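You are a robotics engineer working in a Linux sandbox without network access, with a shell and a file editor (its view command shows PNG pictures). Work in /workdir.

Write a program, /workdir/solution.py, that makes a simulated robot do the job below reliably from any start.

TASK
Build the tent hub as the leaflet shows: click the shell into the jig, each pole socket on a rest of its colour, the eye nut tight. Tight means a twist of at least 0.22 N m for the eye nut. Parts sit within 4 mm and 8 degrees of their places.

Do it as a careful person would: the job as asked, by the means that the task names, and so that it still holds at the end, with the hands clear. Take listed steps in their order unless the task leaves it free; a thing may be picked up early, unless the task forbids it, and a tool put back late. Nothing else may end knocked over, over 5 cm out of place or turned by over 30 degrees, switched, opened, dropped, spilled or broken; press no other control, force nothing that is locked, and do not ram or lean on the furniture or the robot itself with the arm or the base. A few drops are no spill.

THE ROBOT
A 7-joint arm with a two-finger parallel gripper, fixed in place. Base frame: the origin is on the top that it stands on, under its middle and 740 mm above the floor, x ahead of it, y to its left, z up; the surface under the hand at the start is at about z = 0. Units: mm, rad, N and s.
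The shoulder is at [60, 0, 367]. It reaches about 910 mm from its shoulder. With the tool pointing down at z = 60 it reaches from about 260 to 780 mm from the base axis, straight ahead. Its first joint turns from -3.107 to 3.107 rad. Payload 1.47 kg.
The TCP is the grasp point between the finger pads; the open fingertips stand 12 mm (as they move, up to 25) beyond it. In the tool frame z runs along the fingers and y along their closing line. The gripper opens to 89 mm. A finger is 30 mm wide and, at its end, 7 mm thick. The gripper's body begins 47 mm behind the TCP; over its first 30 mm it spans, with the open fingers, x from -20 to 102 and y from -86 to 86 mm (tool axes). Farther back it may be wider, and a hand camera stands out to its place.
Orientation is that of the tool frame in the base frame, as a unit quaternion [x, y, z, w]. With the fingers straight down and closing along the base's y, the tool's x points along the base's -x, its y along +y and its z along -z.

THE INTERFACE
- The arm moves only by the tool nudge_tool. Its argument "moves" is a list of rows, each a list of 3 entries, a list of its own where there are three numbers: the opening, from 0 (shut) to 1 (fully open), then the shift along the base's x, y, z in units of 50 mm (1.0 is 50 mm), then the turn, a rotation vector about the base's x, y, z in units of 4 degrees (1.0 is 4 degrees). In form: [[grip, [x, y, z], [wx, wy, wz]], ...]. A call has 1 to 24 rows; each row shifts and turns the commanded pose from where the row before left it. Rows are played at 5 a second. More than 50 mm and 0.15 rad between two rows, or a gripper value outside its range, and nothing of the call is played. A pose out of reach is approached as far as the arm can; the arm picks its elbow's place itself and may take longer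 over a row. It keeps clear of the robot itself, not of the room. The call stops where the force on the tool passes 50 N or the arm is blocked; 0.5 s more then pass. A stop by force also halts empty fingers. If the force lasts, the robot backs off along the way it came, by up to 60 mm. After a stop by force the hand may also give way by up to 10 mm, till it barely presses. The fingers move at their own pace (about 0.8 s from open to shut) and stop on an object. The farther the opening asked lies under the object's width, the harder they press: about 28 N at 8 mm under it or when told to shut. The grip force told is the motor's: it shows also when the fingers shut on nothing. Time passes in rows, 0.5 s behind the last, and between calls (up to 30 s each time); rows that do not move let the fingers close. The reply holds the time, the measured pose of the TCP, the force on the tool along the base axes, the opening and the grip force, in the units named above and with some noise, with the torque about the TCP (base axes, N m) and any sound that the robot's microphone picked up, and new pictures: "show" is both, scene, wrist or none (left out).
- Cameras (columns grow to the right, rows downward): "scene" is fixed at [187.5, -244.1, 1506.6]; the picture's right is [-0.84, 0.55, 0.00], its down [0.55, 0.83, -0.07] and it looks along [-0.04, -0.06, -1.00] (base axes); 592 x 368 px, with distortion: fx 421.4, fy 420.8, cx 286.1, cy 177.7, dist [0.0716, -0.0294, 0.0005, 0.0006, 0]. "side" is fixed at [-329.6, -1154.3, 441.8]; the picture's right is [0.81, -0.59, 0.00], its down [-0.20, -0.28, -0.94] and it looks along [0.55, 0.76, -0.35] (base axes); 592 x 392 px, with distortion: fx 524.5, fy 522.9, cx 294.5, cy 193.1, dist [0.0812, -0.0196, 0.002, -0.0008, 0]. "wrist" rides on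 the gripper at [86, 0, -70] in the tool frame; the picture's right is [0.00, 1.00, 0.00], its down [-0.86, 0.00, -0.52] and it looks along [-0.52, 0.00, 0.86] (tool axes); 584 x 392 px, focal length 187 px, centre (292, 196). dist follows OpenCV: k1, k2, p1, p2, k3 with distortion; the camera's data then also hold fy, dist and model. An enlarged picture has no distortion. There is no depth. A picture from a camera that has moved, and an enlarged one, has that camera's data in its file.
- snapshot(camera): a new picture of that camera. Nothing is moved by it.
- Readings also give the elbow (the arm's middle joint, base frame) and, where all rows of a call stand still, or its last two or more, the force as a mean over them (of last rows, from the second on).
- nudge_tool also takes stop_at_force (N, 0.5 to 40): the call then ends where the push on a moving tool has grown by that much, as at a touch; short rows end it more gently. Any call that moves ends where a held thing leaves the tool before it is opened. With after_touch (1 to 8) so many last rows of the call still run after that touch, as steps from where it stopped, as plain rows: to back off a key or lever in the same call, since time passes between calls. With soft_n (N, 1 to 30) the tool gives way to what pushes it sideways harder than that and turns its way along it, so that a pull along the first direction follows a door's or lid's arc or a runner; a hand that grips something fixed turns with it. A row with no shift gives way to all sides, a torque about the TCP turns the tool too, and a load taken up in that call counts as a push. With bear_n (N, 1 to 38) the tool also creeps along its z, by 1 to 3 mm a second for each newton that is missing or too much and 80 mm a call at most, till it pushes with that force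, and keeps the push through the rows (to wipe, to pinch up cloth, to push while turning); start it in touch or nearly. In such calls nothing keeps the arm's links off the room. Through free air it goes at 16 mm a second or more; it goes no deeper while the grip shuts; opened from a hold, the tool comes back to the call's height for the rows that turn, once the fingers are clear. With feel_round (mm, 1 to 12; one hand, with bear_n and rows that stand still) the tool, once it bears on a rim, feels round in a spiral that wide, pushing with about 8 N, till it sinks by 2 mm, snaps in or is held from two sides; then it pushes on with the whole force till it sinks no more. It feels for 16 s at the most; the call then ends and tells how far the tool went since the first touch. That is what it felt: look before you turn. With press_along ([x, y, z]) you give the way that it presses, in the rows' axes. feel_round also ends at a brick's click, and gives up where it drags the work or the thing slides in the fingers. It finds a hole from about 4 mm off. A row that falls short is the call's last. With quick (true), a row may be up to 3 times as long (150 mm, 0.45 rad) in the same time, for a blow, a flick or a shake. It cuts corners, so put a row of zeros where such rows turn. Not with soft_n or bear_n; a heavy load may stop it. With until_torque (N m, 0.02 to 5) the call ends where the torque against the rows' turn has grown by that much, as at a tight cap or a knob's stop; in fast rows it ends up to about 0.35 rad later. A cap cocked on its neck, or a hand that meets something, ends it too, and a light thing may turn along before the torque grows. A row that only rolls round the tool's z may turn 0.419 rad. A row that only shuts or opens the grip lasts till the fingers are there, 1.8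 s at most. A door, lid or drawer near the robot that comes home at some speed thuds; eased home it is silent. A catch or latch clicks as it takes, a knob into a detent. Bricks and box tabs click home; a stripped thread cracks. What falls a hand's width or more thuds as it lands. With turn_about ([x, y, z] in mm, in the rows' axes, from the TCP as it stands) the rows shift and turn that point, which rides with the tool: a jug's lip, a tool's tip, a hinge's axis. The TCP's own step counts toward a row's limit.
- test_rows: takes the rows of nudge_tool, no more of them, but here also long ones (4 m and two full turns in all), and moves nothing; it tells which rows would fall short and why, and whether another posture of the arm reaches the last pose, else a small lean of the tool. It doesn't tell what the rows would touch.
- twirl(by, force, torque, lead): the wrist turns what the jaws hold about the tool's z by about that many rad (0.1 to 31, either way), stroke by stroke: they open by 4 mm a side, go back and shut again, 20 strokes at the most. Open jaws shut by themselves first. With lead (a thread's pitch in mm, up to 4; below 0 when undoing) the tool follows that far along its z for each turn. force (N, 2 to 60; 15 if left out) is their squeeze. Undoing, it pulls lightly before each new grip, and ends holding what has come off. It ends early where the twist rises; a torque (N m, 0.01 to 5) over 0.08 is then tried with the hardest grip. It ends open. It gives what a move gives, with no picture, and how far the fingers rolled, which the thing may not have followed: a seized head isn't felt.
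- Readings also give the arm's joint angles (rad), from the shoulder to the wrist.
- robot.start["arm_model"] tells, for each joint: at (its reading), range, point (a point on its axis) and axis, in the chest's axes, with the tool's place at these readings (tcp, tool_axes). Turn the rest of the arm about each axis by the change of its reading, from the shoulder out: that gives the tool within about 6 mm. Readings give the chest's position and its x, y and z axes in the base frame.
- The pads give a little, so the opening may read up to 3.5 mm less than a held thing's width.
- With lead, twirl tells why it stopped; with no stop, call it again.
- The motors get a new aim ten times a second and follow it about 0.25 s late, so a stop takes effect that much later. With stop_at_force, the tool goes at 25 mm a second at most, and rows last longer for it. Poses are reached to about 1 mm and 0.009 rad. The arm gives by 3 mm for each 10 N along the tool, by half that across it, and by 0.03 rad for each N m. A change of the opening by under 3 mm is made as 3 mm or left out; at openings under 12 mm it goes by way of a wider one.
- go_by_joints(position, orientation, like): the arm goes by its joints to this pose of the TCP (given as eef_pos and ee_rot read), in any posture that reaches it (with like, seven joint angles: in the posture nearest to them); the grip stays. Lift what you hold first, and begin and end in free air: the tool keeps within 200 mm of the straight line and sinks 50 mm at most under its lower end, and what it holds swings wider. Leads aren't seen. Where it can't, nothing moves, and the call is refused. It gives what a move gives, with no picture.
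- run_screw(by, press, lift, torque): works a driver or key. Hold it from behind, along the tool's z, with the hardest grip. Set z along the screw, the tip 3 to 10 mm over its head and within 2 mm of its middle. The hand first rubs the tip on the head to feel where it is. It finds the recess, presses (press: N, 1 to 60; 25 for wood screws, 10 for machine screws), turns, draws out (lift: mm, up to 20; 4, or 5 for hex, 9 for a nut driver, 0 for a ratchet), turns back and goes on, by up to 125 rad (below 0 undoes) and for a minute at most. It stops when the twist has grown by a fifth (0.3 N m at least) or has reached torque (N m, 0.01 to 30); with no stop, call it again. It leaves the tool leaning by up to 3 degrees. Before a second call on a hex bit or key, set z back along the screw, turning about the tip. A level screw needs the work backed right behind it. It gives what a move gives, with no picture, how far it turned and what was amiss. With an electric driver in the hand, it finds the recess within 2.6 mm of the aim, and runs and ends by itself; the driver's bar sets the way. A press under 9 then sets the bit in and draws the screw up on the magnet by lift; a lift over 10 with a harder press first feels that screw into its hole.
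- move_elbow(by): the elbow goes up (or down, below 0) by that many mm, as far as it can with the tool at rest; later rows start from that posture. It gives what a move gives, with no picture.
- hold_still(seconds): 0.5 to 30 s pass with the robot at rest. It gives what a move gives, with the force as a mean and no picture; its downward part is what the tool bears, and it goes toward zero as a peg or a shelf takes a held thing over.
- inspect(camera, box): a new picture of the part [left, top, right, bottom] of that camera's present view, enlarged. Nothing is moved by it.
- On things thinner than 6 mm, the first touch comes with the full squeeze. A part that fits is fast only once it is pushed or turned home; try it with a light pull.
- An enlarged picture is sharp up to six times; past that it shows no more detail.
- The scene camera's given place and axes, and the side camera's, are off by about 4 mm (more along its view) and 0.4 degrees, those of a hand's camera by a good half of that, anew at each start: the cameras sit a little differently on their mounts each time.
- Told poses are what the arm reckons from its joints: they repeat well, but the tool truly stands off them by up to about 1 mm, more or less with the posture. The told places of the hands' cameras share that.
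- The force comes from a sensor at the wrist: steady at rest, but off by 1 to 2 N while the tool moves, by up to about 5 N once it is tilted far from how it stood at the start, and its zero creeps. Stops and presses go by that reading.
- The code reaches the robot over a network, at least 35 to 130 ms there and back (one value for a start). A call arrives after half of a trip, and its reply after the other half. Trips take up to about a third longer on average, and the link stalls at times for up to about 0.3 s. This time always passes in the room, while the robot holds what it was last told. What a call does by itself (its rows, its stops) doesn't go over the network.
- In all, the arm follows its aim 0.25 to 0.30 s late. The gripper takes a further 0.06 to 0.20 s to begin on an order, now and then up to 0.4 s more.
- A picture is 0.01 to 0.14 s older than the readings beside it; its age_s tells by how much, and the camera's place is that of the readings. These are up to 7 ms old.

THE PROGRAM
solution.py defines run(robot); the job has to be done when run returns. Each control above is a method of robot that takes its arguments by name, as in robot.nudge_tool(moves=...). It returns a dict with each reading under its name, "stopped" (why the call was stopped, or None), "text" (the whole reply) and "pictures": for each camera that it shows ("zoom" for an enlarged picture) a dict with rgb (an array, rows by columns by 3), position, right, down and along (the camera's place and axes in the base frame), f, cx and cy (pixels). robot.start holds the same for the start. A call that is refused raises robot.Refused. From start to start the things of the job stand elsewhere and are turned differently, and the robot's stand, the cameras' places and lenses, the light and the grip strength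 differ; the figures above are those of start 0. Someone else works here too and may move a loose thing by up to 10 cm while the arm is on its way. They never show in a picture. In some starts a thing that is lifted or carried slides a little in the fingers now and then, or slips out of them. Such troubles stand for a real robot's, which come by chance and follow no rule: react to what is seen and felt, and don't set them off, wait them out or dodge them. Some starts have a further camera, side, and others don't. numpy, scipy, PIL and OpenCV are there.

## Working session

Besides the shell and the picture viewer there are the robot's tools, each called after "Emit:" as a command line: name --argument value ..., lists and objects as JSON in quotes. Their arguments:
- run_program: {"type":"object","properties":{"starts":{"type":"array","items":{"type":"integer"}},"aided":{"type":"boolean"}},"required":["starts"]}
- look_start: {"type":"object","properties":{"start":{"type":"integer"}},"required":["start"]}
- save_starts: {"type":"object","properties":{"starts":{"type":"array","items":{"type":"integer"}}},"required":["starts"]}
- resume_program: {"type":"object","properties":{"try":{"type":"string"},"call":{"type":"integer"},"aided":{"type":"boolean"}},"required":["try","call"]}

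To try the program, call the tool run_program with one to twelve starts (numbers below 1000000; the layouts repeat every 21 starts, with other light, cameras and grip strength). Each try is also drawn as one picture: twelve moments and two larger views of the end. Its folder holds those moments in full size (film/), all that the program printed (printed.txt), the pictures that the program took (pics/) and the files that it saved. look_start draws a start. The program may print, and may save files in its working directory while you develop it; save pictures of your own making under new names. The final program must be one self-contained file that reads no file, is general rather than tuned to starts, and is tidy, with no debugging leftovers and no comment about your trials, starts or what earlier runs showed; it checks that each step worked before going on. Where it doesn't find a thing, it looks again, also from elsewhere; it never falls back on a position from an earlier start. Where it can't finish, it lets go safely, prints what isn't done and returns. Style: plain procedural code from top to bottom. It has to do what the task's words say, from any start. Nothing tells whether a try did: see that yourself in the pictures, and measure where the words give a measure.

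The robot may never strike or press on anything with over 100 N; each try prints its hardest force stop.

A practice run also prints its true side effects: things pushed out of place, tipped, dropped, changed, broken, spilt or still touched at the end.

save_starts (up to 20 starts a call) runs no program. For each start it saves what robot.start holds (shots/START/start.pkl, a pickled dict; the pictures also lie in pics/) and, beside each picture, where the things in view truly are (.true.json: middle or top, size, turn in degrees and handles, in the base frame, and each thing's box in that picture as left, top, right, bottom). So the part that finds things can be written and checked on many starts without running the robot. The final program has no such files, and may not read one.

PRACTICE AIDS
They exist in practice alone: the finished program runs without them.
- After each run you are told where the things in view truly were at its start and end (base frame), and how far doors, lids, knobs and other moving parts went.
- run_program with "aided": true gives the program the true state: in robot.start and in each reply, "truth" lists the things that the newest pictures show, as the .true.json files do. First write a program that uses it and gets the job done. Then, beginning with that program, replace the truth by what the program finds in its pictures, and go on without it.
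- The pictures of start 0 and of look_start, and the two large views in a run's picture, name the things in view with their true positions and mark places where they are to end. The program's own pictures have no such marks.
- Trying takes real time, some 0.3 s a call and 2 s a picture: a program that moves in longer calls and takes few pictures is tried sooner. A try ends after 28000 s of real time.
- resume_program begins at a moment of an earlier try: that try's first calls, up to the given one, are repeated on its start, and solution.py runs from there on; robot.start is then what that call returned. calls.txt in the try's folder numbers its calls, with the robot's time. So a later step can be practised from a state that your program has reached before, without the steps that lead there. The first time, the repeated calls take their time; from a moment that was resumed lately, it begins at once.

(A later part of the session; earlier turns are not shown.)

```bash
cd /workdir/dev; cat p4_plan.py
```

```text
# ---------------------------------------------------------------- the arm's reach and the room around it

SHOULDER = np.array([60.0, 0, 0])
HOVER = 58
state = {}


def frames(places, turns):
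    poses = np.tile(np.eye(4), (len(turns), 1, 1))
    poses[:, :3, :3] = Rotation.from_rotvec(turns).as_matrix()
    poses[:, :3, 3] = places
    return poses


def put_all(poses, points):
    return points @ poses[:, :3, :3].transpose(0, 2, 1) + poses[:, None, :3, 3]


def arm_at(joints):
    """For rows of joint angles: the tool's pose, and a point on each joint's axis and its direction."""
    arm, pose, points, axes = state['arm'], np.tile(state['chest'], (len(joints), 1, 1)), [], []
    for angles, at, point, axis in zip(joints.T, arm['at'], arm['point'], arm['axis']):
        points.append(pose[:, :3, :3] @ point + pose[:, :3, 3])
        axes.append(pose[:, :3, :3] @ axis)
        pose = pose @ frames(point, np.outer(angles - at, axis)) @ frame(-np.array(point))
    tool = frame(arm['tcp'], Rotation.from_matrix(np.transpose(arm['tool_axes'])).as_rotvec())
    return pose @ tool, np.stack(points, 1), np.stack(axes, 1)


def postures(poses, seeds=None):
    """Joint angles for tool poses, and a cost for each: high near the limits, infinite out of reach."""
    low, high = np.transpose(state['arm']['range'])
    joints = np.zeros((len(poses), 7)) + ([0, 0.4, 0, 2.1, 0, 0.6, 0] if seeds is None else seeds)
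    if seeds is None:
        joints[:, 0] = heading((poses[:, :3, 3] - 200 * poses[:, :3, 2] - SHOULDER).T)
        joints[:, 6] = np.angle(np.exp(1j * (joints[:, 0] - heading(poses[:, :3, 1].T) - np.pi / 2)))
    for turn in range(30):
        tool, points, axes = arm_at(joints)
        error = np.hstack([(poses[:, :3, 3] - tool[:, :3, 3]) / 300,
                           Rotation.from_matrix(poses[:, :3, :3] @ tool[:, :3, :3].transpose(0, 2, 1)).as_rotvec()])
        slopes = np.dstack([np.cross(axes, tool[:, None, :3, 3] - points) / 300, axes])
        square = slopes.transpose(0, 2, 1) @ slopes
        pull = -joints * [0, 0, 0.2, 0, 0.2, 0, 0] * (turn < 20 and seeds is None)
        rest = error[..., None] - slopes.transpose(0, 2, 1) @ pull[..., None]
        step = pull + (slopes @ np.linalg.solve(square + 0.002 * np.eye(6), rest))[..., 0]
        joints = np.clip(joints + step / np.maximum(np.abs(step).max(1, keepdims=True) / 0.4, 1), low + 0.08, high - 0.08)
    strain = np.column_stack([-0.6 - joints[:, 1], 0.9 - joints[:, 3], joints[:, 3] - 2.75, np.abs(joints[:, 4]) - 1,
                              np.abs(joints[:, 2]) - 0.35, 0.3 * (np.abs(joints[:, 6]) - 1.6),
                              8 * (0.1 - np.linalg.eigvalsh(square)[:, 0].clip(0) ** 0.5)])
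    return joints, np.where(np.abs(error).max(1) < 0.002, ((strain.clip(0) / 0.3) ** 2).sum(1), np.inf)


def room_near(centre, cell, things):
    """For each of some heights, a map of the level distance to whatever stands higher."""
    origin = centre[:2] - 256 * cell
    solids = [put(t['pose'], s['corners']) for t in things for s in MODELS[t['name']]['shape']]
    solids = [c for c in solids if np.all(c[:, :2].max(0) > origin) and np.all(c[:, :2].min(0) < origin + 512 * cell)]
    levels = np.unique([0, *range(20, 280, 30), *(np.ceil(c[:, 2].max() * 2 - 0.01) / 2 for c in solids)]).clip(0)
    maps = [np.zeros((512, 512), np.float32)]
    for level in levels:
        free = np.ones((512, 512), np.uint8)
        for corners in solids:
            above = corners[:, 2] > level + 0.01
            if above.any():
                high, low = corners[above, None], corners[~above]
                cut = low + (level - low[:, 2:]) / (high[..., 2:] - low[:, 2:]) * (high - low)
                points = np.vstack([corners[above], cut.reshape(-1, 3)])[:, :2]
                cv2.fillConvexPoly(free, cv2.convexHull(np.int32(np.round((points - origin) / cell))), 0)
        maps.append(cv2.distanceTransform(free, cv2.DIST_L2, 3).clip(0, 999) * cell)
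    return dict(origin=origin, cell=cell, levels=levels, maps=np.array(maps))


def clearance(room, points, margins):
    """For each row of points, the least room to the side beyond their margins (below 0: blocked)."""
    column, row = np.moveaxis(np.round((points[..., :2] - room['origin']) / room['cell']).astype(int).clip(0, 511), -1, 0)
    return (room['maps'][np.searchsorted(room['levels'], points[..., 2] - margins), row, column] - margins).min(-1)


def hand_clearance(room, poses, width, spare=0):
    points = []
    for s in hand_shape(width):
        points += [np.linspace(a, b, 10) for a, b in s['lines']]
        points += [(s['corners'] + s['corners'][:, None]).reshape(-1, 3) / 2]
    points = np.unique(np.vstack(points).round(1), axis=0)
    margins = 1 + spare + 0.07 * (fingertip(width) - points[:, 2])
    return clearance(room, put_all(poses, points), margins)


def arm_clearance(joints):
    """The room between the forearm or wrist and the table, the leaflet or what stands on the jig."""
    points = arm_at(joints)[1]
    points = np.concatenate([np.linspace(points[:, a], points[:, b], 7, axis=1) for a, b in ((3, 5), (5, 6))], axis=1)
    room = points[..., 2] - 25
    for thing in state['things']:
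        if thing['name'] in ('leaflet', 'shell'):
            room = np.minimum(room, depth(MODELS[thing['name']]['shape'], put(inv(thing['pose']), points)))
    return room.min(1) - 70


def outward(place):
    return unit((place - SHOULDER) * [1, 1, 0])


def radius(places):
    return np.linalg.norm((places - SHOULDER)[..., :2], axis=-1)


def things_named(name):
    return [t for t in state['things'] if t['name'] == name]


def others(thing):
    return [t for t in state['things'] if t is not thing]


def close_to(poses, pose, angle, distance):
    return np.abs((poses - pose)[:, :3] / [angle, angle, angle, distance]).max((1, 2)) < 1


def tried_before(poses):
    """A cost for tool poses that are much like those of earlier grips and pushes."""
    return 4 * sum(close_to(poses, pose, 0.2, 10) for pose in state['tried'])


def rated(poses, costs, room, width):
    """Tool poses that are clear and in reach, as (cost, index, joints), the cheapest first."""
    free = hand_clearance(room, poses, width)
    costs = costs + np.where(free < 0, np.inf, 3 / (1 + free.clip(0) / 1.5))
    for refused in state['refused']:
        costs[close_to(poses, refused, 0.15, 70)] = np.inf
    keep = np.flatnonzero(np.isfinite(costs))
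    if not len(keep):
        return []
    joints, strain = postures(poses[keep])
    strain = np.maximum(strain, postures(poses[keep] + (frame(HOVER * Z) - np.eye(4)), joints)[1])
    costs = costs[keep] + strain + np.where(arm_clearance(joints) < 0, np.inf, 0)
    return [(costs[i], keep[i], joints[i]) for i in np.argsort(costs) if np.isfinite(costs[i])]


def legs_between(ends, angles, bend):
    """Poses and joint angles from one end to the other, bent outward by so much, and so close together
    that the tool keeps its height between them."""
    bow = np.abs(arm_at(angles.mean(0)[None])[0][0] - ends.mean(0))[:3, 3] @ [0.15, 0.15, 1]
    angles = np.linspace(*angles, max(int(np.sqrt(bow / 35)) + 2, 4 if bend else 2))
    poses = arm_at(angles)[0]
    poses[:, 2, 3] = np.linspace(*ends[:, 2, 3], len(poses))
    poses[:, :3, 3] += bend * np.sin(np.linspace(0, np.pi, len(poses)))[:, None] * outward(poses[:, :3, 3])
    poses[[0, -1]] = ends
    return poses, *postures(poses, angles)


def way_out(pose, height, out, low):
    """The corners of a way from the pose up to the height and, if it is near the robot, so far outward.
    With low, the outward part comes first."""
    up, away = max(height - pose[2, 3], 0) * Z, out * (radius(pose[:3, 3]) < 320) * outward(pose[:3, 3])
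    return np.array([pose, moved(pose, away if low else up), moved(pose, up + away)])


def route(goal, joints, load):
    """A low way to the goal: straight up, across in legs that the joints run, and straight down. Gives the
    poses of these three parts, or None. The load is points in the tool's axes."""
    start, things = state['tool'], others(state['held'])
    room, open_room = (room_near((start[:3, 3] + goal[:3, 3]) / 2, 4, some)
                       for some in (things, [t for t in things if t['name'] != 'stand']))
    near = radius(np.array([start[:3, 3], goal[:3, 3]])).min() < 320
    exits = [(0, 0), (70, 0), (130, 0), (70, 1), (130, 1)] if near else [(0, 0)]
    options = product((0, 15, 30, 45, 60, 80, 100, 125, 150, 180, 220, 270, 330), exits, (0, -90, 70, -190))
    for rise, (out, low), bend in sorted(options, key=lambda option: option[0] + 0.2 * option[1][0] + 0.6 * abs(option[2])):
        ways = np.array([way_out(pose, min(start[2, 3], goal[2, 3]) + rise, out, low) for pose in (start, goal)])
        straight = np.linspace(ways[:, :2], ways[:, 1:], 12)
        slides = np.vstack(straight[:, :, 1 - low])
        if min(hand_clearance(room, slides, state['width'], -3).min(), clearance(open_room, put_all(slides, load), 5).min(),
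               depth(MODELS['stand']['shape'], put_all(straight.reshape(-1, 4, 4)[2:], load)).min() - 3) < 0:
            continue
        angles, costs = postures(np.vstack([ways[:, 2], ways[:, 1]]), [state['joints'], joints] * 2)
        if np.isinf(costs[1::2]).any() or np.isinf(costs[::2]).any() and np.abs(ways[0, 2] - start).max() > 1:
            continue
        poses, angles, costs = legs_between(ways[:, 2], angles[:2], bend)
        path = np.vstack([np.linspace(a, b, 30) for a, b in zip(angles, angles[1:])])
        across = arm_at(path)[0]
        if np.isfinite(costs[1:]).all() and min(hand_clearance(room, across, state['width'], 10).min(), arm_clearance(path).min(),
                                                clearance(room, put_all(across, load), 14).min()) > 0:
            return ways[0, 1:], list(zip(poses[1:], angles[1:])), ways[1, 1::-1]
    return None


# ---------------------------------------------------------------- choosing grips and places

# Width between the pads, height of the grip on the part, and how far below that the fingers may reach.
GRIPS = {'shell': (13.8, 42, 9), 'buffer ring': (36, 13, 4.5), 'cover': (38, 12, 6), 'washer': (29.8, 5.5, 4),
         'red socket': (17.8, 9, 7), 'blue socket': (17.8, 9, 7), 'eye nut': (38.8, 32, 5.8), 'standing nut': (8, 32, 11)}


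def kind_of(thing):
    return 'standing nut' if thing['name'] == 'eye nut' and thing['pose'][2, 2] > 0.9 else thing['name']


def grip_at(point, closing, pitch, width, opening, below):
    """The tool's pose with the pads' lowest corner so far below the point, and a cost for how little
    of the pads bears on the part."""
    down = unit(np.cross(closing, np.cross(-Z, closing)))
    along = np.cos(pitch) * down + np.sin(pitch) * np.cross(closing, down)
    side = np.cross(closing, along)
    below -= (opening / 2 + 7) * abs(closing[2])
    inset = min(15.5, below / (2 * abs(side[2]) + 1e-6))
    deep = (below - inset * abs(side[2])) / max(-along[2], 0.1)
    pose = np.eye(4)
    pose[:3] = np.column_stack([side, closing, along,
                                point + np.sign(side[2]) * (15.5 - inset) * side - (fingertip(width) - deep) * along])
    return pose, (12 / deep + 6 / inset + 3 * (1 + along[2]) if deep > 1.8 else np.inf)


def grips_on(thing, opening):
    """All the ways to take a part where it lies: tool poses and their costs."""
    name, pose = kind_of(thing), thing['pose']
    width, height, below = GRIPS[name]
    pitches = np.arange(-42, 43, 7) * DEG
    if 'socket' in name:
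        level = unit(np.cross(pose[:3, 2], Z))
        grips = [(put(pose, at * Z), side * put(frame(turn=roll * DEG * pose[:3, 2]), level), pitch, 0.1 * abs(at - 6))
                 for at in (-8, -1, 5, 10, 22, 34, 45) for side in (-1, 1) for roll in (-10, -5, 0, 5, 10) for pitch in pitches]
    elif name == 'eye nut':
        grips = [(put(pose, height * Z), side * around(heading(pose[:3, 0]) + turn * DEG) if turn else side * pose[:3, 0], pitch, 0.2 * abs(turn))
                 for side in (-1, 1) for turn in (-20, -10, 0, 10, 20) for pitch in np.arange(-64, 65, 4) * DEG]
    elif name == 'standing nut':
        grips = [(put(pose, height * Z), side * pose[:3, 1], pitch, 3 * abs(pitch)) for side in (-1, 1) for pitch in pitches]
    else:
        grips = [(put(pose, height * Z), pose[:3, :3] @ way, pitch, 0) for way in around(np.arange(36) * 10 * DEG) for pitch in pitches]
    poses, costs = zip(*(grip_at(*grip[:3], width, opening, below) for grip in grips))
    return np.array(poses), np.array(costs) + [grip[3] for grip in grips]


def seats_for(name):
    """The poses in which the part is in its place on the jig."""
    jig = things_named('jig')[0]['pose']
    if 'socket' not in name:
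        return [jig @ frame({'shell': 4.2, 'buffer ring': 18.2, 'cover': 36.2, 'washer': 53.7, 'eye nut': 61.4}[name] * Z)]
    seats = [jig @ frame(turn=angle * Z) @ frame([69, 0, 26], 91.5 * DEG * Y)
             for angle, colour in zip(SIXTHS, state['rests']) if colour == name]
    return [seat for seat in seats if all(np.linalg.norm((t['pose'] - seat)[:3, 3]) > 20
                                          for t in state['things'] if t.get('seated'))]


def spun(poses, step):
    return np.array([pose @ frame(turn=angle * DEG * Z) for pose in poses for angle in range(0, 360, step)])


def free_spots(thing):
    """Places on the table, between the jig and where parts have lain, that have room around them."""
    jig = things_named('jig')[0]['pose'][:3, 3]
    spots = np.array([(jig + share * (place - jig)) * [1, 1, 0] for place in state['table'] for share in (1, 0.8, 0.6)])
    room = room_near(jig, 4, others(thing))
    free = clearance(room, spots[:, None] + 2 * Z, 0)
    cost = np.abs(radius(spots) - 490) / 60 + 150 / (free - MODELS[thing['name']]['size']).clip(1)
    return spots[np.argsort(cost)[:6]]


def targets_for(thing, errand):
    """The part's poses for an errand, their costs and the room around them. The errand is to 'seat' it,
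    to 'stand' it up on the table or to 'shift' it to a free spot."""
    name = thing['name']
    if errand == 'seat':
        poses = spun(seats_for(name), {'shell': 60, 'red socket': 5, 'blue socket': 5}.get(name, 15))
        poses[:, 2, 3] += 8.5 * (name == 'buffer ring')
        return poses, np.zeros(len(poses)), room_near(poses[:, :3, 3].mean(0), 1, others(thing))
    attitudes = [(resting_pose(thing), 0)]
    if errand == 'stand':
        attitudes = [(frame(12 * abs(np.sin(lean)) * Z, lean * X), 12 * abs(lean)) for lean in np.arange(-12, 13, 6) * DEG]
    poses, costs = map(np.array, zip(*[(frame(spot, turn * DEG * Z) @ attitude, cost + 0.3 * rank)
                                       for rank, spot in enumerate(free_spots(thing))
                                       for attitude, cost in attitudes for turn in range(0, 360, 20)]))
    if kind_of(thing) == 'eye nut' and errand == 'shift':
        pointing = (poses[:, :3, 2] * outward(poses[:, :3, 3])).sum(1)
        costs += 20 * (1 - np.abs(pointing)) + np.abs(radius(poses[:, :3, 3]) - 520 + 90 * pointing) / 40
    return poses, costs, room_near(poses[:, :3, 3].mean(0), 2.5, others(thing))


def resting_pose(thing):
    """The part as it would rest on the table at the origin, with the same side up."""
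    lying = MODELS[thing['name']]['lying']
    up = thing['pose'][2, :3]
    if kind_of(thing) == 'standing nut':
        return np.eye(4)
    if 'socket' in thing['name']:
        return lying @ frame(turn=(np.pi - heading(up)) * Z)
    return lying @ frame(turn=np.pi * Z * (up @ lying[2, :3] < 0))


def set_down_choices(width, grip, targets):
    """Where the part, held with the tool at this pose in its own axes, can be let go:
    (cost, its pose, joint angles), the best first."""
    poses, costs, room = targets
    tools = poses @ grip
    keep = np.flatnonzero((tools[:, 2, 2] < -0.3) & (np.abs(tools[:, 2, 1]) < 0.35))
    costs = costs + 6 * (1 + tools[:, 2, 2]) + 30 * tools[:, 2, 1] ** 2
    return [(cost, poses[keep[i]], joints) for cost, i, joints in rated(tools[keep], costs[keep], room, width + 7)]


def plan_pick(thing, errand):
    """The best grip on the part with which the errand can be done: (cost, tool pose, joint angles, opening)."""
    name, picks = kind_of(thing), []
    room, targets = room_near(thing['pose'][:3, 3], 1, others(thing)), targets_for(thing, errand)
    for extra, penalty in ((12, 0), (6.5, 1.5)):
        opening = GRIPS[name][0] + extra
        poses, costs = grips_on(thing, opening)
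        costs += tried_before(poses) - 1.5 * close_to(poses, moved(state['tool'], -HOVER * Z), 0.28, 25)
        picks += [(cost + penalty, poses[i], joints, opening) for cost, i, joints in rated(poses, costs, room, opening)]
    best, tried = (np.inf, None, None, None), []
    for cost, pose, joints, opening in sorted(picks, key=lambda pick: pick[0]):
        grip = inv(thing['pose']) @ pose
        kind = grip[:3, 1:].ravel() if name == 'eye nut' else grip[2, [0, 2, 3]]
        if cost + 0.5 > best[0]:
            break
        if not any(np.abs(kind - other).max() < 0.03 for other in tried):
            tried.append(kind)
            choices = set_down_choices(GRIPS[name][0], grip, targets)
            if choices and cost + 0.5 * choices[0][0] < best[0]:
                best = (cost + 0.5 * choices[0][0], pose, joints, opening)
    return best


def open_ways(thing, room, fixed_room):
    """The best level directions in which a part can slide into the open, as (cost, direction)."""
    name, pose = thing['name'], thing['pose']
    turns = np.array([0, 8, -8, 180, 188, 172] if 'socket' in name else range(0, 360, 15)) * DEG
    ways = []
    for way in around(heading(pose[:3, 2]) + turns):
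        track = put(pose, MODELS[name]['painted']) + np.linspace(5, 55, 8)[:, None, None] * way
        if clearance(fixed_room, track, 2).min() > 0:
            end = radius(track[-1].mean(0))
            ways.append((150 / (clearance(room, track[-1] * [1, 1, 0] + 4 * Z, 0) + 15) + max(end - 650, 250 - end, 0) / 15, way))
    return sorted(ways, key=lambda option: option[0])[:8]


def plan_push(thing):
    """A way to slide a part that can't be gripped into the open with the shut fingers, from behind or with their
    tips on it or in its hole: (the tool's first pose, its joint angles, its last pose), or None."""
    name, pose = thing['name'], thing['pose']
    middle, corners, hole = middle_of(name, pose), put(pose, corners_of(name)), put(pose, GRIPS[name][1] * Z) - 3 * Z
    room, full_room, fixed_room = (room_near(middle, 1, things) for things in (
        others(thing), state['things'], [t for t in others(thing) if t['name'] not in GRIPS or t.get('seated')]))
    heights = [height for height in corners[:, 2].min() + np.array([3, 10, 14]) if height < middle[2] + 9]
    options, leans = [], [(0, 0), *product((18, 36), (0, -35, 35, 180))]
    for (cost, way), quarter, (lean, side) in product(open_ways(thing, room, fixed_room), range(4), leans):
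        tool = (frame(turn=lean * DEG * around(heading(outward(middle)) + (side - 90) * DEG))
                @ frame(turn=(heading(way) + quarter * np.pi / 2) * Z) @ frame(turn=np.pi * X))
        tips = put(tool, [(x, y, fingertip(0)) for x in (-15.5, 15.5) for y in (-7, 7)])
        tip, rear = tips[tips[:, 2] < tips[:, 2].min() + 1].mean(0), middle + way * ((corners - middle) @ way).min()
        touches = [((rear - back * way) * [1, 1, 0] + height * Z, back, lean / 10 + height / 10 + back / 20 - quarter % 2 / 2)
                   for height in heights for back in (14, 24, 34)]
        touches.append((hole, 0, abs(tool[2, 1]) * 3 + 3 * (0.6 - abs(tool[2, 0])) if name == 'eye nut' else 8 + lean / 10))
        for point, back, extra in touches:
            first = moved(tool, point - tip)
            options.append((first, moved(first, 15 * Z * (back == 0)), moved(first, (back + 45) * way), cost + extra))
    if not options:
        return None
    firsts, touches, lasts, costs = map(np.array, zip(*options))
    costs[hand_clearance(full_room, touches, 0) < 0] = np.inf
    for share in (0.33, 0.67, 1):
        costs[hand_clearance(fixed_room, firsts + share * (lasts - firsts), 0) < 0] = np.inf
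    for _, i, joints in rated(firsts, costs + tried_before(firsts), room, 0):
        if np.isfinite(postures(lasts[i:i + 1], joints)[1][0]):
            return firsts[i], joints, lasts[i]
    return None
```

```bash
cd /workdir/dev; cat p5_move.py p6_find.py
```

```text
# ---------------------------------------------------------------- moving and looking

WRIST_CAMERA = (85.7, 0, -69.8)


def note(reply):
    tool = frame(reply['eef_pos'] + state['bias'], Rotation.from_quat(reply['ee_rot']).as_rotvec())
    heard = reply['text'].partition('heard:')[2]
    state.update(reply=reply, tool=tool, joints=np.array(reply['joint angles']), width=reply['gripper_width'],
                 force=np.array(reply['contact_force']), clicked='snap' in heard or state['clicked'] and 'pop' not in heard)
    if reply['stopped']:
        state['aim'] = tool
    return reply


def move(robot, poses, step=30, swing=0.12, **options):
    """Go through the poses in straight rows. Tells whether the arm got through unstopped."""
    rows = []
    for pose in poses:
        shift, turn = gap(state['aim'], pose)
        count = int(np.ceil(max(np.linalg.norm(shift) / step, np.linalg.norm(turn) / swing) - 1e-3))
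        places = np.linspace(state['aim'][:3, 3], pose[:3, 3], count + 1).round(1)  # the arm takes steps of 0.1 mm
        rows += [[state['opening'] / 89, (way / 50).tolist(), (turn / count / 4 / DEG).tolist()] for way in np.diff(places, axis=0)]
        state['aim'] = pose
    return not any(note(robot.nudge_tool(moves=rows[i:i + 24], **options))['stopped'] for i in range(0, len(rows), 24))


def stay(robot, count=1, **options):
    return note(robot.nudge_tool(moves=[[state['opening'] / 89, [0, 0, 0], [0, 0, 0]]] * count, **options))


def set_opening(robot, opening):
    state['opening'] = float(np.clip(opening, 0, 89))
    stay(robot)


def lift(robot, height, **options):
    return move(robot, [moved(state['aim'], height * Z)], **options)


def settle(robot, pose, point):
    """Correct small lags of the joints, so that the point, which rides with the tool, is over its place."""
    local = put(inv(pose), point)
    for _ in range(3):
        miss = point - put(state['tool'], local)
        if np.hypot(*miss[:2]) < 0.5 or not move(robot, [moved(state['aim'], 0.6 * miss * [1, 1, 0])]):
            return


def travel(robot, goal, joints=None):
    """Go to the goal round everything that is known. Tells whether the tool got there."""
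    held = state['held']
    load = put(inv(state['grip']), corners_of(held['name'])) if held else np.zeros((1, 3))
    way = route(goal, postures(goal[None])[0][0] if joints is None else joints, load)
    if way is None:
        state['refused'].append(goal)
        return False
    up, legs, down = way
    if np.abs(up[-1] - state['tool']).max() > 2 and not move(robot, up):
        return False
    for pose, angles in legs:
        try:
            note(robot.go_by_joints(position=(pose[:3, 3] - state['bias']).tolist(), like=angles.tolist(),
                                    orientation=Rotation.from_matrix(pose[:3, :3]).as_quat().tolist()))
        except robot.Refused:
            state['refused'].append(goal)
            return False
        if state['reply']['stopped']:
            return False
        state['aim'] = pose
    return move(robot, down)


def camera_view(camera):
    """Where a camera is now, as a view without a picture."""
    picture = state['cameras'][camera]
    pose = state['tool'] @ state['mount'] if camera == 'wrist' else axes_of(picture)
    return dict(pose=pose @ state['fix'][camera], f=picture['f'], centre=np.array([picture['cx'], picture['cy']]),
                size=np.array(picture['rgb'].shape[1::-1]), screens=[])


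def take(robot, camera, centre, zoom):
    """An enlarged view round a pixel of the camera."""
    size = camera_view(camera)['size']
    half = size / 2 / np.clip(zoom, 1, 6)
    centre = np.clip(centre, half, size - half)
    picture = robot.inspect(camera=camera, box=np.round([*(centre - half), *(centre + half)]).tolist())['pictures']['zoom']
    screens = [(MODELS[t['name']]['shape'], t['pose']) for t in things_named('leaflet') + things_named('stand')]
    return view_of(picture, axes_of(picture) @ state['fix'][camera], screens + [(hand_shape(state['width'])[1:], state['tool'])])


def look(robot, points, margin, camera='wrist'):
    """A view that holds the points and a margin round them."""
    whole = camera_view(camera)
    pixels = project(whole, points)
    span = np.ptp(pixels, axis=0) + 2 * margin / pixel_size(whole, points.mean(0))
    return take(robot, camera, (pixels.min(0) + pixels.max(0)) / 2, (whole['size'] / span).min())


# ---------------------------------------------------------------- knowing where things are

# The parts in the leaflet's order: how many there are, and the mark above which a sighting is trusted.
PARTS = {'shell': (1, 0.36), 'buffer ring': (1, 0.6), 'red socket': (2, 0.45), 'blue socket': (4, 0.45),
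         'cover': (1, 0.66), 'washer': (1, 0.57), 'eye nut': (1, 0.41)}
# How far a dropped part's axis may lean from upright, and how it may be turned about that axis (degrees).
RESTING = {'shell': ((0, 14, 28), range(0, 60, 8)), 'buffer ring': (range(0, 91, 18), [0]),
           'red socket': (range(54, 127, 12), [0]), 'blue socket': (range(54, 127, 12), [0]),
           'cover': (range(0, 41, 10), [0]), 'washer': (range(0, 91, 18), [0]), 'eye nut': ((0, 68, 86, 104, 122), (65, 90, 115))}
FLAT = [20, 20, 0.05, 0.001, 0.001, 0.3]


def station(place, spin=0, pitch=0):
    """The tool pointing down, its camera turned by the spin from outward and raised by the pitch (degrees)."""
    return (frame(place, (heading(outward(place)) + spin * DEG) * Z) @ frame(turn=np.pi * X) @ frame(turn=pitch * DEG * Y))


def vantage(place, height, spin):
    """A pose in easy reach, over the place or near it, in which the tool points at the place."""
    spot = SHOULDER + np.clip(radius(place), 320, 600) * outward(place) + height * Z
    lean = np.cross(-Z, unit(place * [1, 1, 0] - spot))
    return moved(station(spot, spin), turn=lean)


def jig_pose():
    return things_named('jig')[0]['pose']


def grounded(places):
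    """The places, set on the table, the jig or the socket rest."""
    places = places * [1, 1, 0]
    for thing in things_named('jig') + things_named('socket rest'):
        plate = MODELS[thing['name']]['shape'][:1]
        places[depth(plate, put(inv(thing['pose']), places + Z)) < 0, 2] = plate[0]['corners'][:, 2].max()
    return places


def find_jig(robot):
    """Look for the jig from above the start, then from further places. Gives its rough pose and the views."""
    views = []
    lift(robot, max(380 - state['tool'][2, 3], 0))
    first = state['tool']
    for swing, inward in ((0, 0), (0, 1), (25, 1), (-25, 1), (55, 1), (-55, 1)):
        if inward:
            place = SHOULDER + put(frame(turn=swing * DEG * Z), 330 * outward(first[:3, 3])) + 420 * Z
            travel(robot, station(place, (heading(first[:3, 0]) - heading(outward(first[:3, 3]))) / DEG))
        views += [take(robot, camera, np.zeros(2), 1) for camera in ('scene', 'wrist')]
        fits = [fit([view], 'jig', pose, FLAT, (8, 5, 3, 2)) for view in views[-2:]
                for _, pose in search([view], 'jig', grid(800, 6) + SHOULDER, 6)]
        if fits and max(good for _, good in fits) > 0.33:
            return max(fits, key=lambda result: result[1])[0], views
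    raise RuntimeError('the jig was not found')


def learn_room(robot):
    """Find the jig and the leaflet, calibrate the wrist camera on the jig and read the colours of its rests."""
    jig, views = find_jig(robot)
    centre = jig[:3, 3]
    spin = np.angle(np.exp(1j * (heading(state['tool'][:3, 0]) - heading(outward(state['tool'][:3, 3]))))) / DEG
    travel(robot, station(centre + 380 * Z, spin))
    places = grid(300, 8)
    for spin, pitch in ((0, 18), (80, 15), (-80, 15), (150, 15)):
        travel(robot, station(centre + 380 * Z, spin, pitch))
        views += [take(robot, camera, np.zeros(2), 1) for camera in ('scene', 'wrist')]
        found = search(views[-5:], 'leaflet', centre + places[np.linalg.norm(places, axis=1) > 125], 8, facing=centre)
        leaflet = fit(views[-5:], 'leaflet', found[0][1], FLAT, (12, 8, 5, 3))[0]
        if max(quality(view, 'leaflet', leaflet) * share_seen(view, 'leaflet', leaflet) for view in views) > 0.33:
            break
    else:
        raise RuntimeError('the leaflet was not found')
    state['things'] += [dict(name='leaflet', pose=leaflet), dict(name='jig', pose=jig)]

    close = []
    for spin, pitch, height in ((0, 18, 150), (-95, 0, 130), (95, 0, 130), (0, 0, 90)):
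        if travel(robot, station(centre + height * Z, spin, pitch)):
            close.append(look(robot, put(jig, corners_of('jig')), 25))
    found = search(close, 'jig', centre + grid(36, 3), 3) if len(close) > 2 else []
    if found:
        jig, state['fix']['wrist'] = calibrate(close, found[0][1])
    if not found or np.median([quality(view, 'jig', jig) for view in close]) < 0.25:
        raise RuntimeError('the jig could not be measured')
    things_named('jig')[0]['pose'] = jig
    rests = put(jig, 104 * around(SIXTHS[:, None] + np.linspace(-0.12, 0.12, 7)) + 17 * Z)
    colours = np.sum([sample(view['rgb'], project(view, rests)) * in_sight(view, rests)[..., None] for view in close], (0, 2))
    reds = np.argsort(colours[:, 2] / colours[:, 0])[:2]
    state['rests'] = ['red socket' if i in reds else 'blue socket' for i in range(6)]


def missing():
    return [name for name, (count, _) in PARTS.items() if len(things_named(name)) < count]


def forget(thing):
    state['things'] = others(thing)
    state['lost'][thing['name']] = middle_of(thing['name'], thing['pose']) * [1, 1, 0]


def overlaps(name, pose, margin=5):
    """Whether a part at this pose would be where another one is known to be."""
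    def inside(a, b):
        return np.mean(depth(MODELS[a[0]]['shape'], put(inv(a[1]) @ b[1], MODELS[b[0]]['painted'])) < margin) > 0.3
    return any(inside((t['name'], t['pose']), (name, pose)) or inside((name, pose), (t['name'], t['pose']))
               for t in state['things'] if t['name'] in PARTS)


def adopt(sightings, lowest):
    for mark, name, pose in sorted(sightings, key=lambda sighting: -sighting[0]):
        middle = middle_of(name, pose)
        doubted = any(name == other and np.linalg.norm((middle - place)[:2]) < 15 for other, place in state['doubted'])
        if mark > lowest + 0.1 * doubted and name in missing() and not overlaps(name, pose):
            state['things'].append(dict(name=name, pose=pose))
            if abs(middle[2]) < 12 and not grounded(middle[None])[0, 2]:
                state['table'].append(middle)


def scan(view):
    """Sightings of the missing parts in a view, as (mark, name, pose)."""
    places = jig_pose()[:3, 3] + grid(640, 3)
    places = places[(radius(places) < 950) & in_sight(view, places)]
    sightings = []
    for name in missing():
        for score, pose in search([view], name, grounded(places), 3, 2 * PARTS[name][0] + 1):
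            pose, good = fit([view], name, pose, [5, 5, 0.3, 0.01, 0.01, 0.3], (4, 3, 2, 1.5))
            sightings.append(((score + good) / 2 - PARTS[name][1] - max(0.85 - share_seen(view, name, pose), 0), name, pose))
    return sightings


def find_board(view):
    """Keep the best sighting of the socket rest, which is in the way of the fingers."""
    places = grid(480, 6)
    for score, pose in search([view], 'socket rest', jig_pose()[:3, 3] + places[np.linalg.norm(places, axis=1) > 170], 6):
        pose, good = max((fit([view], 'socket rest', pose @ frame(turn=turn * Z), FLAT, (8, 5, 3, 2)) for turn in (0, np.pi)),
                         key=lambda result: result[1])
        if (score + good) / 2 > max([0.42] + [t['mark'] for t in things_named('socket rest')]):
            state['things'] = [t for t in state['things'] if t['name'] != 'socket rest']
            state['things'].append(dict(name='socket rest', pose=pose, mark=(score + good) / 2))


def survey(robot, wanted, spin=0):
    """Look over the table patch by patch, from several places and with both cameras, till the wanted parts are found."""
    table, sightings = things_named('leaflet')[0]['pose'].copy(), []
    table[:3, 3] = jig_pose()[:3, 3]
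    patches = put(table, [(x, y, 0) for x in (0, -220, 220, -440, 440) for y in (-140, 100)])
    for along, turn, camera in ((-300, 0, 'wrist'), (0, 0, 'wrist'), (300, 0, 'wrist'), (300, 0, 'scene'),
                                (-300, 90, 'scene'), (-300, 90, 'wrist'), (300, -90, 'wrist')):
        place = put(table, along * X)
        board_sure = state['surveyed'] or any(t['mark'] > 0.55 for t in things_named('socket rest'))
        if board_sure and not set(wanted) & set(missing()):
            break
        if not travel(robot, vantage(place, 360, spin + turn)):
            continue
        if not board_sure:
            find_board(take(robot, camera, np.zeros(2), 1))
        for patch in patches:
            near = abs(put(inv(table), patch)[0] - along) < 170
            if set(wanted) & set(missing()) and in_sight(camera_view(camera), patch[None])[0] and near == (camera == 'wrist'):
                sightings += scan(look(robot, patch[None], 165, camera))
                adopt(sightings, 0)
    adopt(sightings, -0.1)
    state['surveyed'] = True


def likely_places(views, name, centre):
    """The places round the centre where a part can rest and the views show its colour and some edges."""
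    places = np.vstack([centre + grid(150, 3) + height * Z for height in range(0, 84, 4)])
    room = room_near(centre, 1, state['things'])
    places = places[(places[:, 2] < 30) | (clearance(room, places[:, None] - 25 * Z, 0) < MODELS[name]['size'])]
    for thing in state['things']:
        places = places[depth(MODELS[thing['name']]['shape'], put(inv(thing['pose']), places)) > -1]
    marks = []
    for view in views:
        colour, edges = (cv2.GaussianBlur(np.float32(image), (0, 0), 6 / pixel_size(view, centre))
                         for image in (tinted(name, view['rgb']), np.linalg.norm(edge_field(view, 1), axis=-1)))
        marks.append(map_coordinates(colour * edges, project(view, places).T[::-1], order=1))
    return places[np.argsort(-np.sqrt(marks).mean(0))[:6000]]


def any_attitudes(name):
    """The ways in which a part may have come to rest, with its middle at the origin."""
    leans, spins = RESTING[name]
    middle, step = frame(-middle_of(name, np.eye(4))), 5 / MODELS[name]['size']
    return [frame(turn=turn * Z) @ frame(turn=lean * DEG * Y) @ frame(turn=spin * DEG * Z) @ middle
            for lean in leans for spin in (spins if lean or name != 'eye nut' else range(0, 180, 12))
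            for turn in np.linspace(0, 2 * np.pi, int(2 * np.pi * np.sin(lean * DEG) / step) + 1, endpoint=False)]


def locate(views, name, centre):
    """The best sighting of a part that lies anyhow near the centre, as (mark, name, pose)."""
    sightings = [(-1, name, None)]
    for view in views:
        view['screens'] += [(MODELS[t['name']]['shape'], t['pose']) for t in state['things'] if t['name'] in PARTS]
        for twin in things_named(name):
            pixels = project(view, put(twin['pose'], corners_of(name))).round().clip(-9999, 9999)
            cv2.fillConvexPoly(view['rgb'], cv2.convexHull(np.int32(pixels)), 0)
    for _, pose in search(views, name, likely_places(views, name, centre), 3, 10, any_attitudes(name)):
        pose = fit(views, name, pose, [8, 8, 8, 0.3, 0.3, 0.3], (5, 4, 3, 3, 2, 1.5, 1))[0]
        marks = [quality(view, name, pose) * min(share_seen(view, name, pose) / 0.7, 1) for view in views]
        sunk = max(-put(pose, corners_of(name))[:, 2].min(), 0)
        if sunk < 6 and not overlaps(name, pose, 1):
            sightings.append((np.mean(marks) - min(PARTS[name][1], 0.55), name, moved(pose, sunk * Z)))
    return max(sightings, key=lambda sighting: sighting[0])


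def seek(robot, name, attempt):
    """Look for a missing part from three sides of the place where it was lost, then over the whole table."""
    place, spin = state['lost'].get(name), (0, 40, -40)[attempt % 3]
    if place is not None:
        state['opening'], views = 89, []
        for turn in (100, 0, -100):
            if travel(robot, vantage(place, 220, spin + turn)):
                stay(robot)
                views.append(look(robot, place[None], 150))
        mark, _, pose = locate(views, name, place) if len(views) > 1 else (-1, name, None)
        if mark > -0.1:
            state['things'].append(dict(name=name, pose=pose))
            return
    survey(robot, [name], spin)


def refit(view, thing, reach):
    """The best pose of a thing near where it was, and the quality of that fit."""
    name, pose = thing['name'], thing['pose']
    starts = [(pose, 0.04)]
    if name == 'socket rest':
        starts = [(pose @ frame(x * X, turn * Z), 0.06 * (x == 0) + 0.02 * (turn == 0)) for x in (0, -41, 41) for turn in (0, np.pi)]
    elif reach:
        starts += [(start, 0) for _, start in search([view], name, grounded(middle_of(name, pose) + grid(reach, 2)), 2, 3)]
    fits = [(*fit([view], name, start, [5, 5, 0.05, 0.002, 0.002, 0.3], (5, 3, 2, 1.2, 0.8)), bonus) for start, bonus in starts]
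    pose, good, _ = max(fits, key=lambda result: result[1] + result[2])
    if name != 'socket rest':
        loose, better = fit([view], name, pose, [5, 5, 5, 0.2, 0.2, 0.2], (5, 4, 3, 2, 1.5, 1, 0.8))
        sunk = max(-put(loose, corners_of(name))[:, 2].min(), 0)
        leans = np.linalg.norm(loose[2, :3] - pose[2, :3]) > 4 * DEG
        if better > good + (0.06 if leans and sunk < 2 else 0.17):
            return moved(loose, sunk * Z), better
    return pose, good


def examine(robot, thing):
    """Look closely at a loose part and at its neighbours. A part that isn't there is forgotten."""
    name = thing['name']
    view = look(robot, put(thing['pose'], corners_of(name)), 40)
    pose, good = refit(view, thing, 30)
    if good < 0.28 or share_seen(view, name, pose) < 0.4:
        state['doubted'].append((name, middle_of(name, thing['pose'])))
        forget(thing)
        return False
    thing['pose'] = pose
    for other in others(thing):
        if other['name'] in (*PARTS, 'socket rest') and not other.get('seated') and share_seen(view, other['name'], other['pose']) > 0.45:
            pose, good = refit(view, other, 0)
            if good > (0.25 if other['name'] == 'socket rest' else 0.35):
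                other['pose'] = pose
    return True


def alike(pose, seat):
    return np.linalg.norm((pose - seat)[:3, 3]) < 3.5 and pose[:3, 2] @ seat[:3, 2] > np.cos(6 * DEG)


def in_place(robot, thing, seat):
    """Whether a picture shows the part in its seat."""
    name = thing['name']
    view = look(robot, put(seat, corners_of(name)), 20)
    view['screens'] += [(MODELS[t['name']]['shape'], t['pose']) for t in others(thing) if t.get('seated')]
    view['edges only'] = True
    pose, good = fit([view], name, seat, [3, 3, 0.2, 0.01, 0.01, 0.05], (4, 3, 2, 1.2, 0.8))
    return good > 0.3 and alike(pose, seat)


def examine_held(robot):
    """Measure how the held part sits in the fingers. Tells whether it was seen there."""
    name, pose = state['held']['name'], inv(state['grip'])
    view = look(robot, put(state['tool'] @ pose, corners_of(name)), 10)
    stretch = np.diag([1, GRIPS[name][0] / state['width'] if name == 'buffer ring' else 1, 1, 1])
    view.update({'pose': stretch @ state['mount'] @ state['fix']['wrist'], 'edges only': True,
                 'screens': [(hand_shape(state['width'])[1:], stretch)]})
    sunk = [fit([view], name, moved(pose, -slide * state['tool'][2, :3]), [0.2] * 3 + [0.005] * 3, (1.5, 1, 0.7, 0.5))
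            for slide in np.arange(0, 13, 1.5)]
    snug, good = max(sunk, key=lambda result: result[1] + 0.04 * (result is sunk[0]))
    shifts, pad = grid(15, 1.5)[:, [0, 2, 1]], (fingertip(state['width']) - 5) * Z
    starts = []
    for pitch in np.arange(-30, 31, 6) * DEG:
        turned = frame(pad, pitch * Y) @ frame(-pad) @ pose
        scores = agreement(view, name, turned, shifts, 1.5)
        starts.append((scores.max(), moved(turned, shifts[scores.argmax()])))
    slid, better = max((fit([view], name, start, [1, 0.5, 1, 0.02, 0.05, 0.05], (2.5, 1.5, 1, 0.7, 0.5))
                        for start in (snug, max(starts, key=lambda start: start[0])[1])), key=lambda result: result[1])
    if max(good, better) > 0.25:
        state['grip'] = inv(slid if better > good + 0.1 else snug)
    return max(good, better) > 0.25
```

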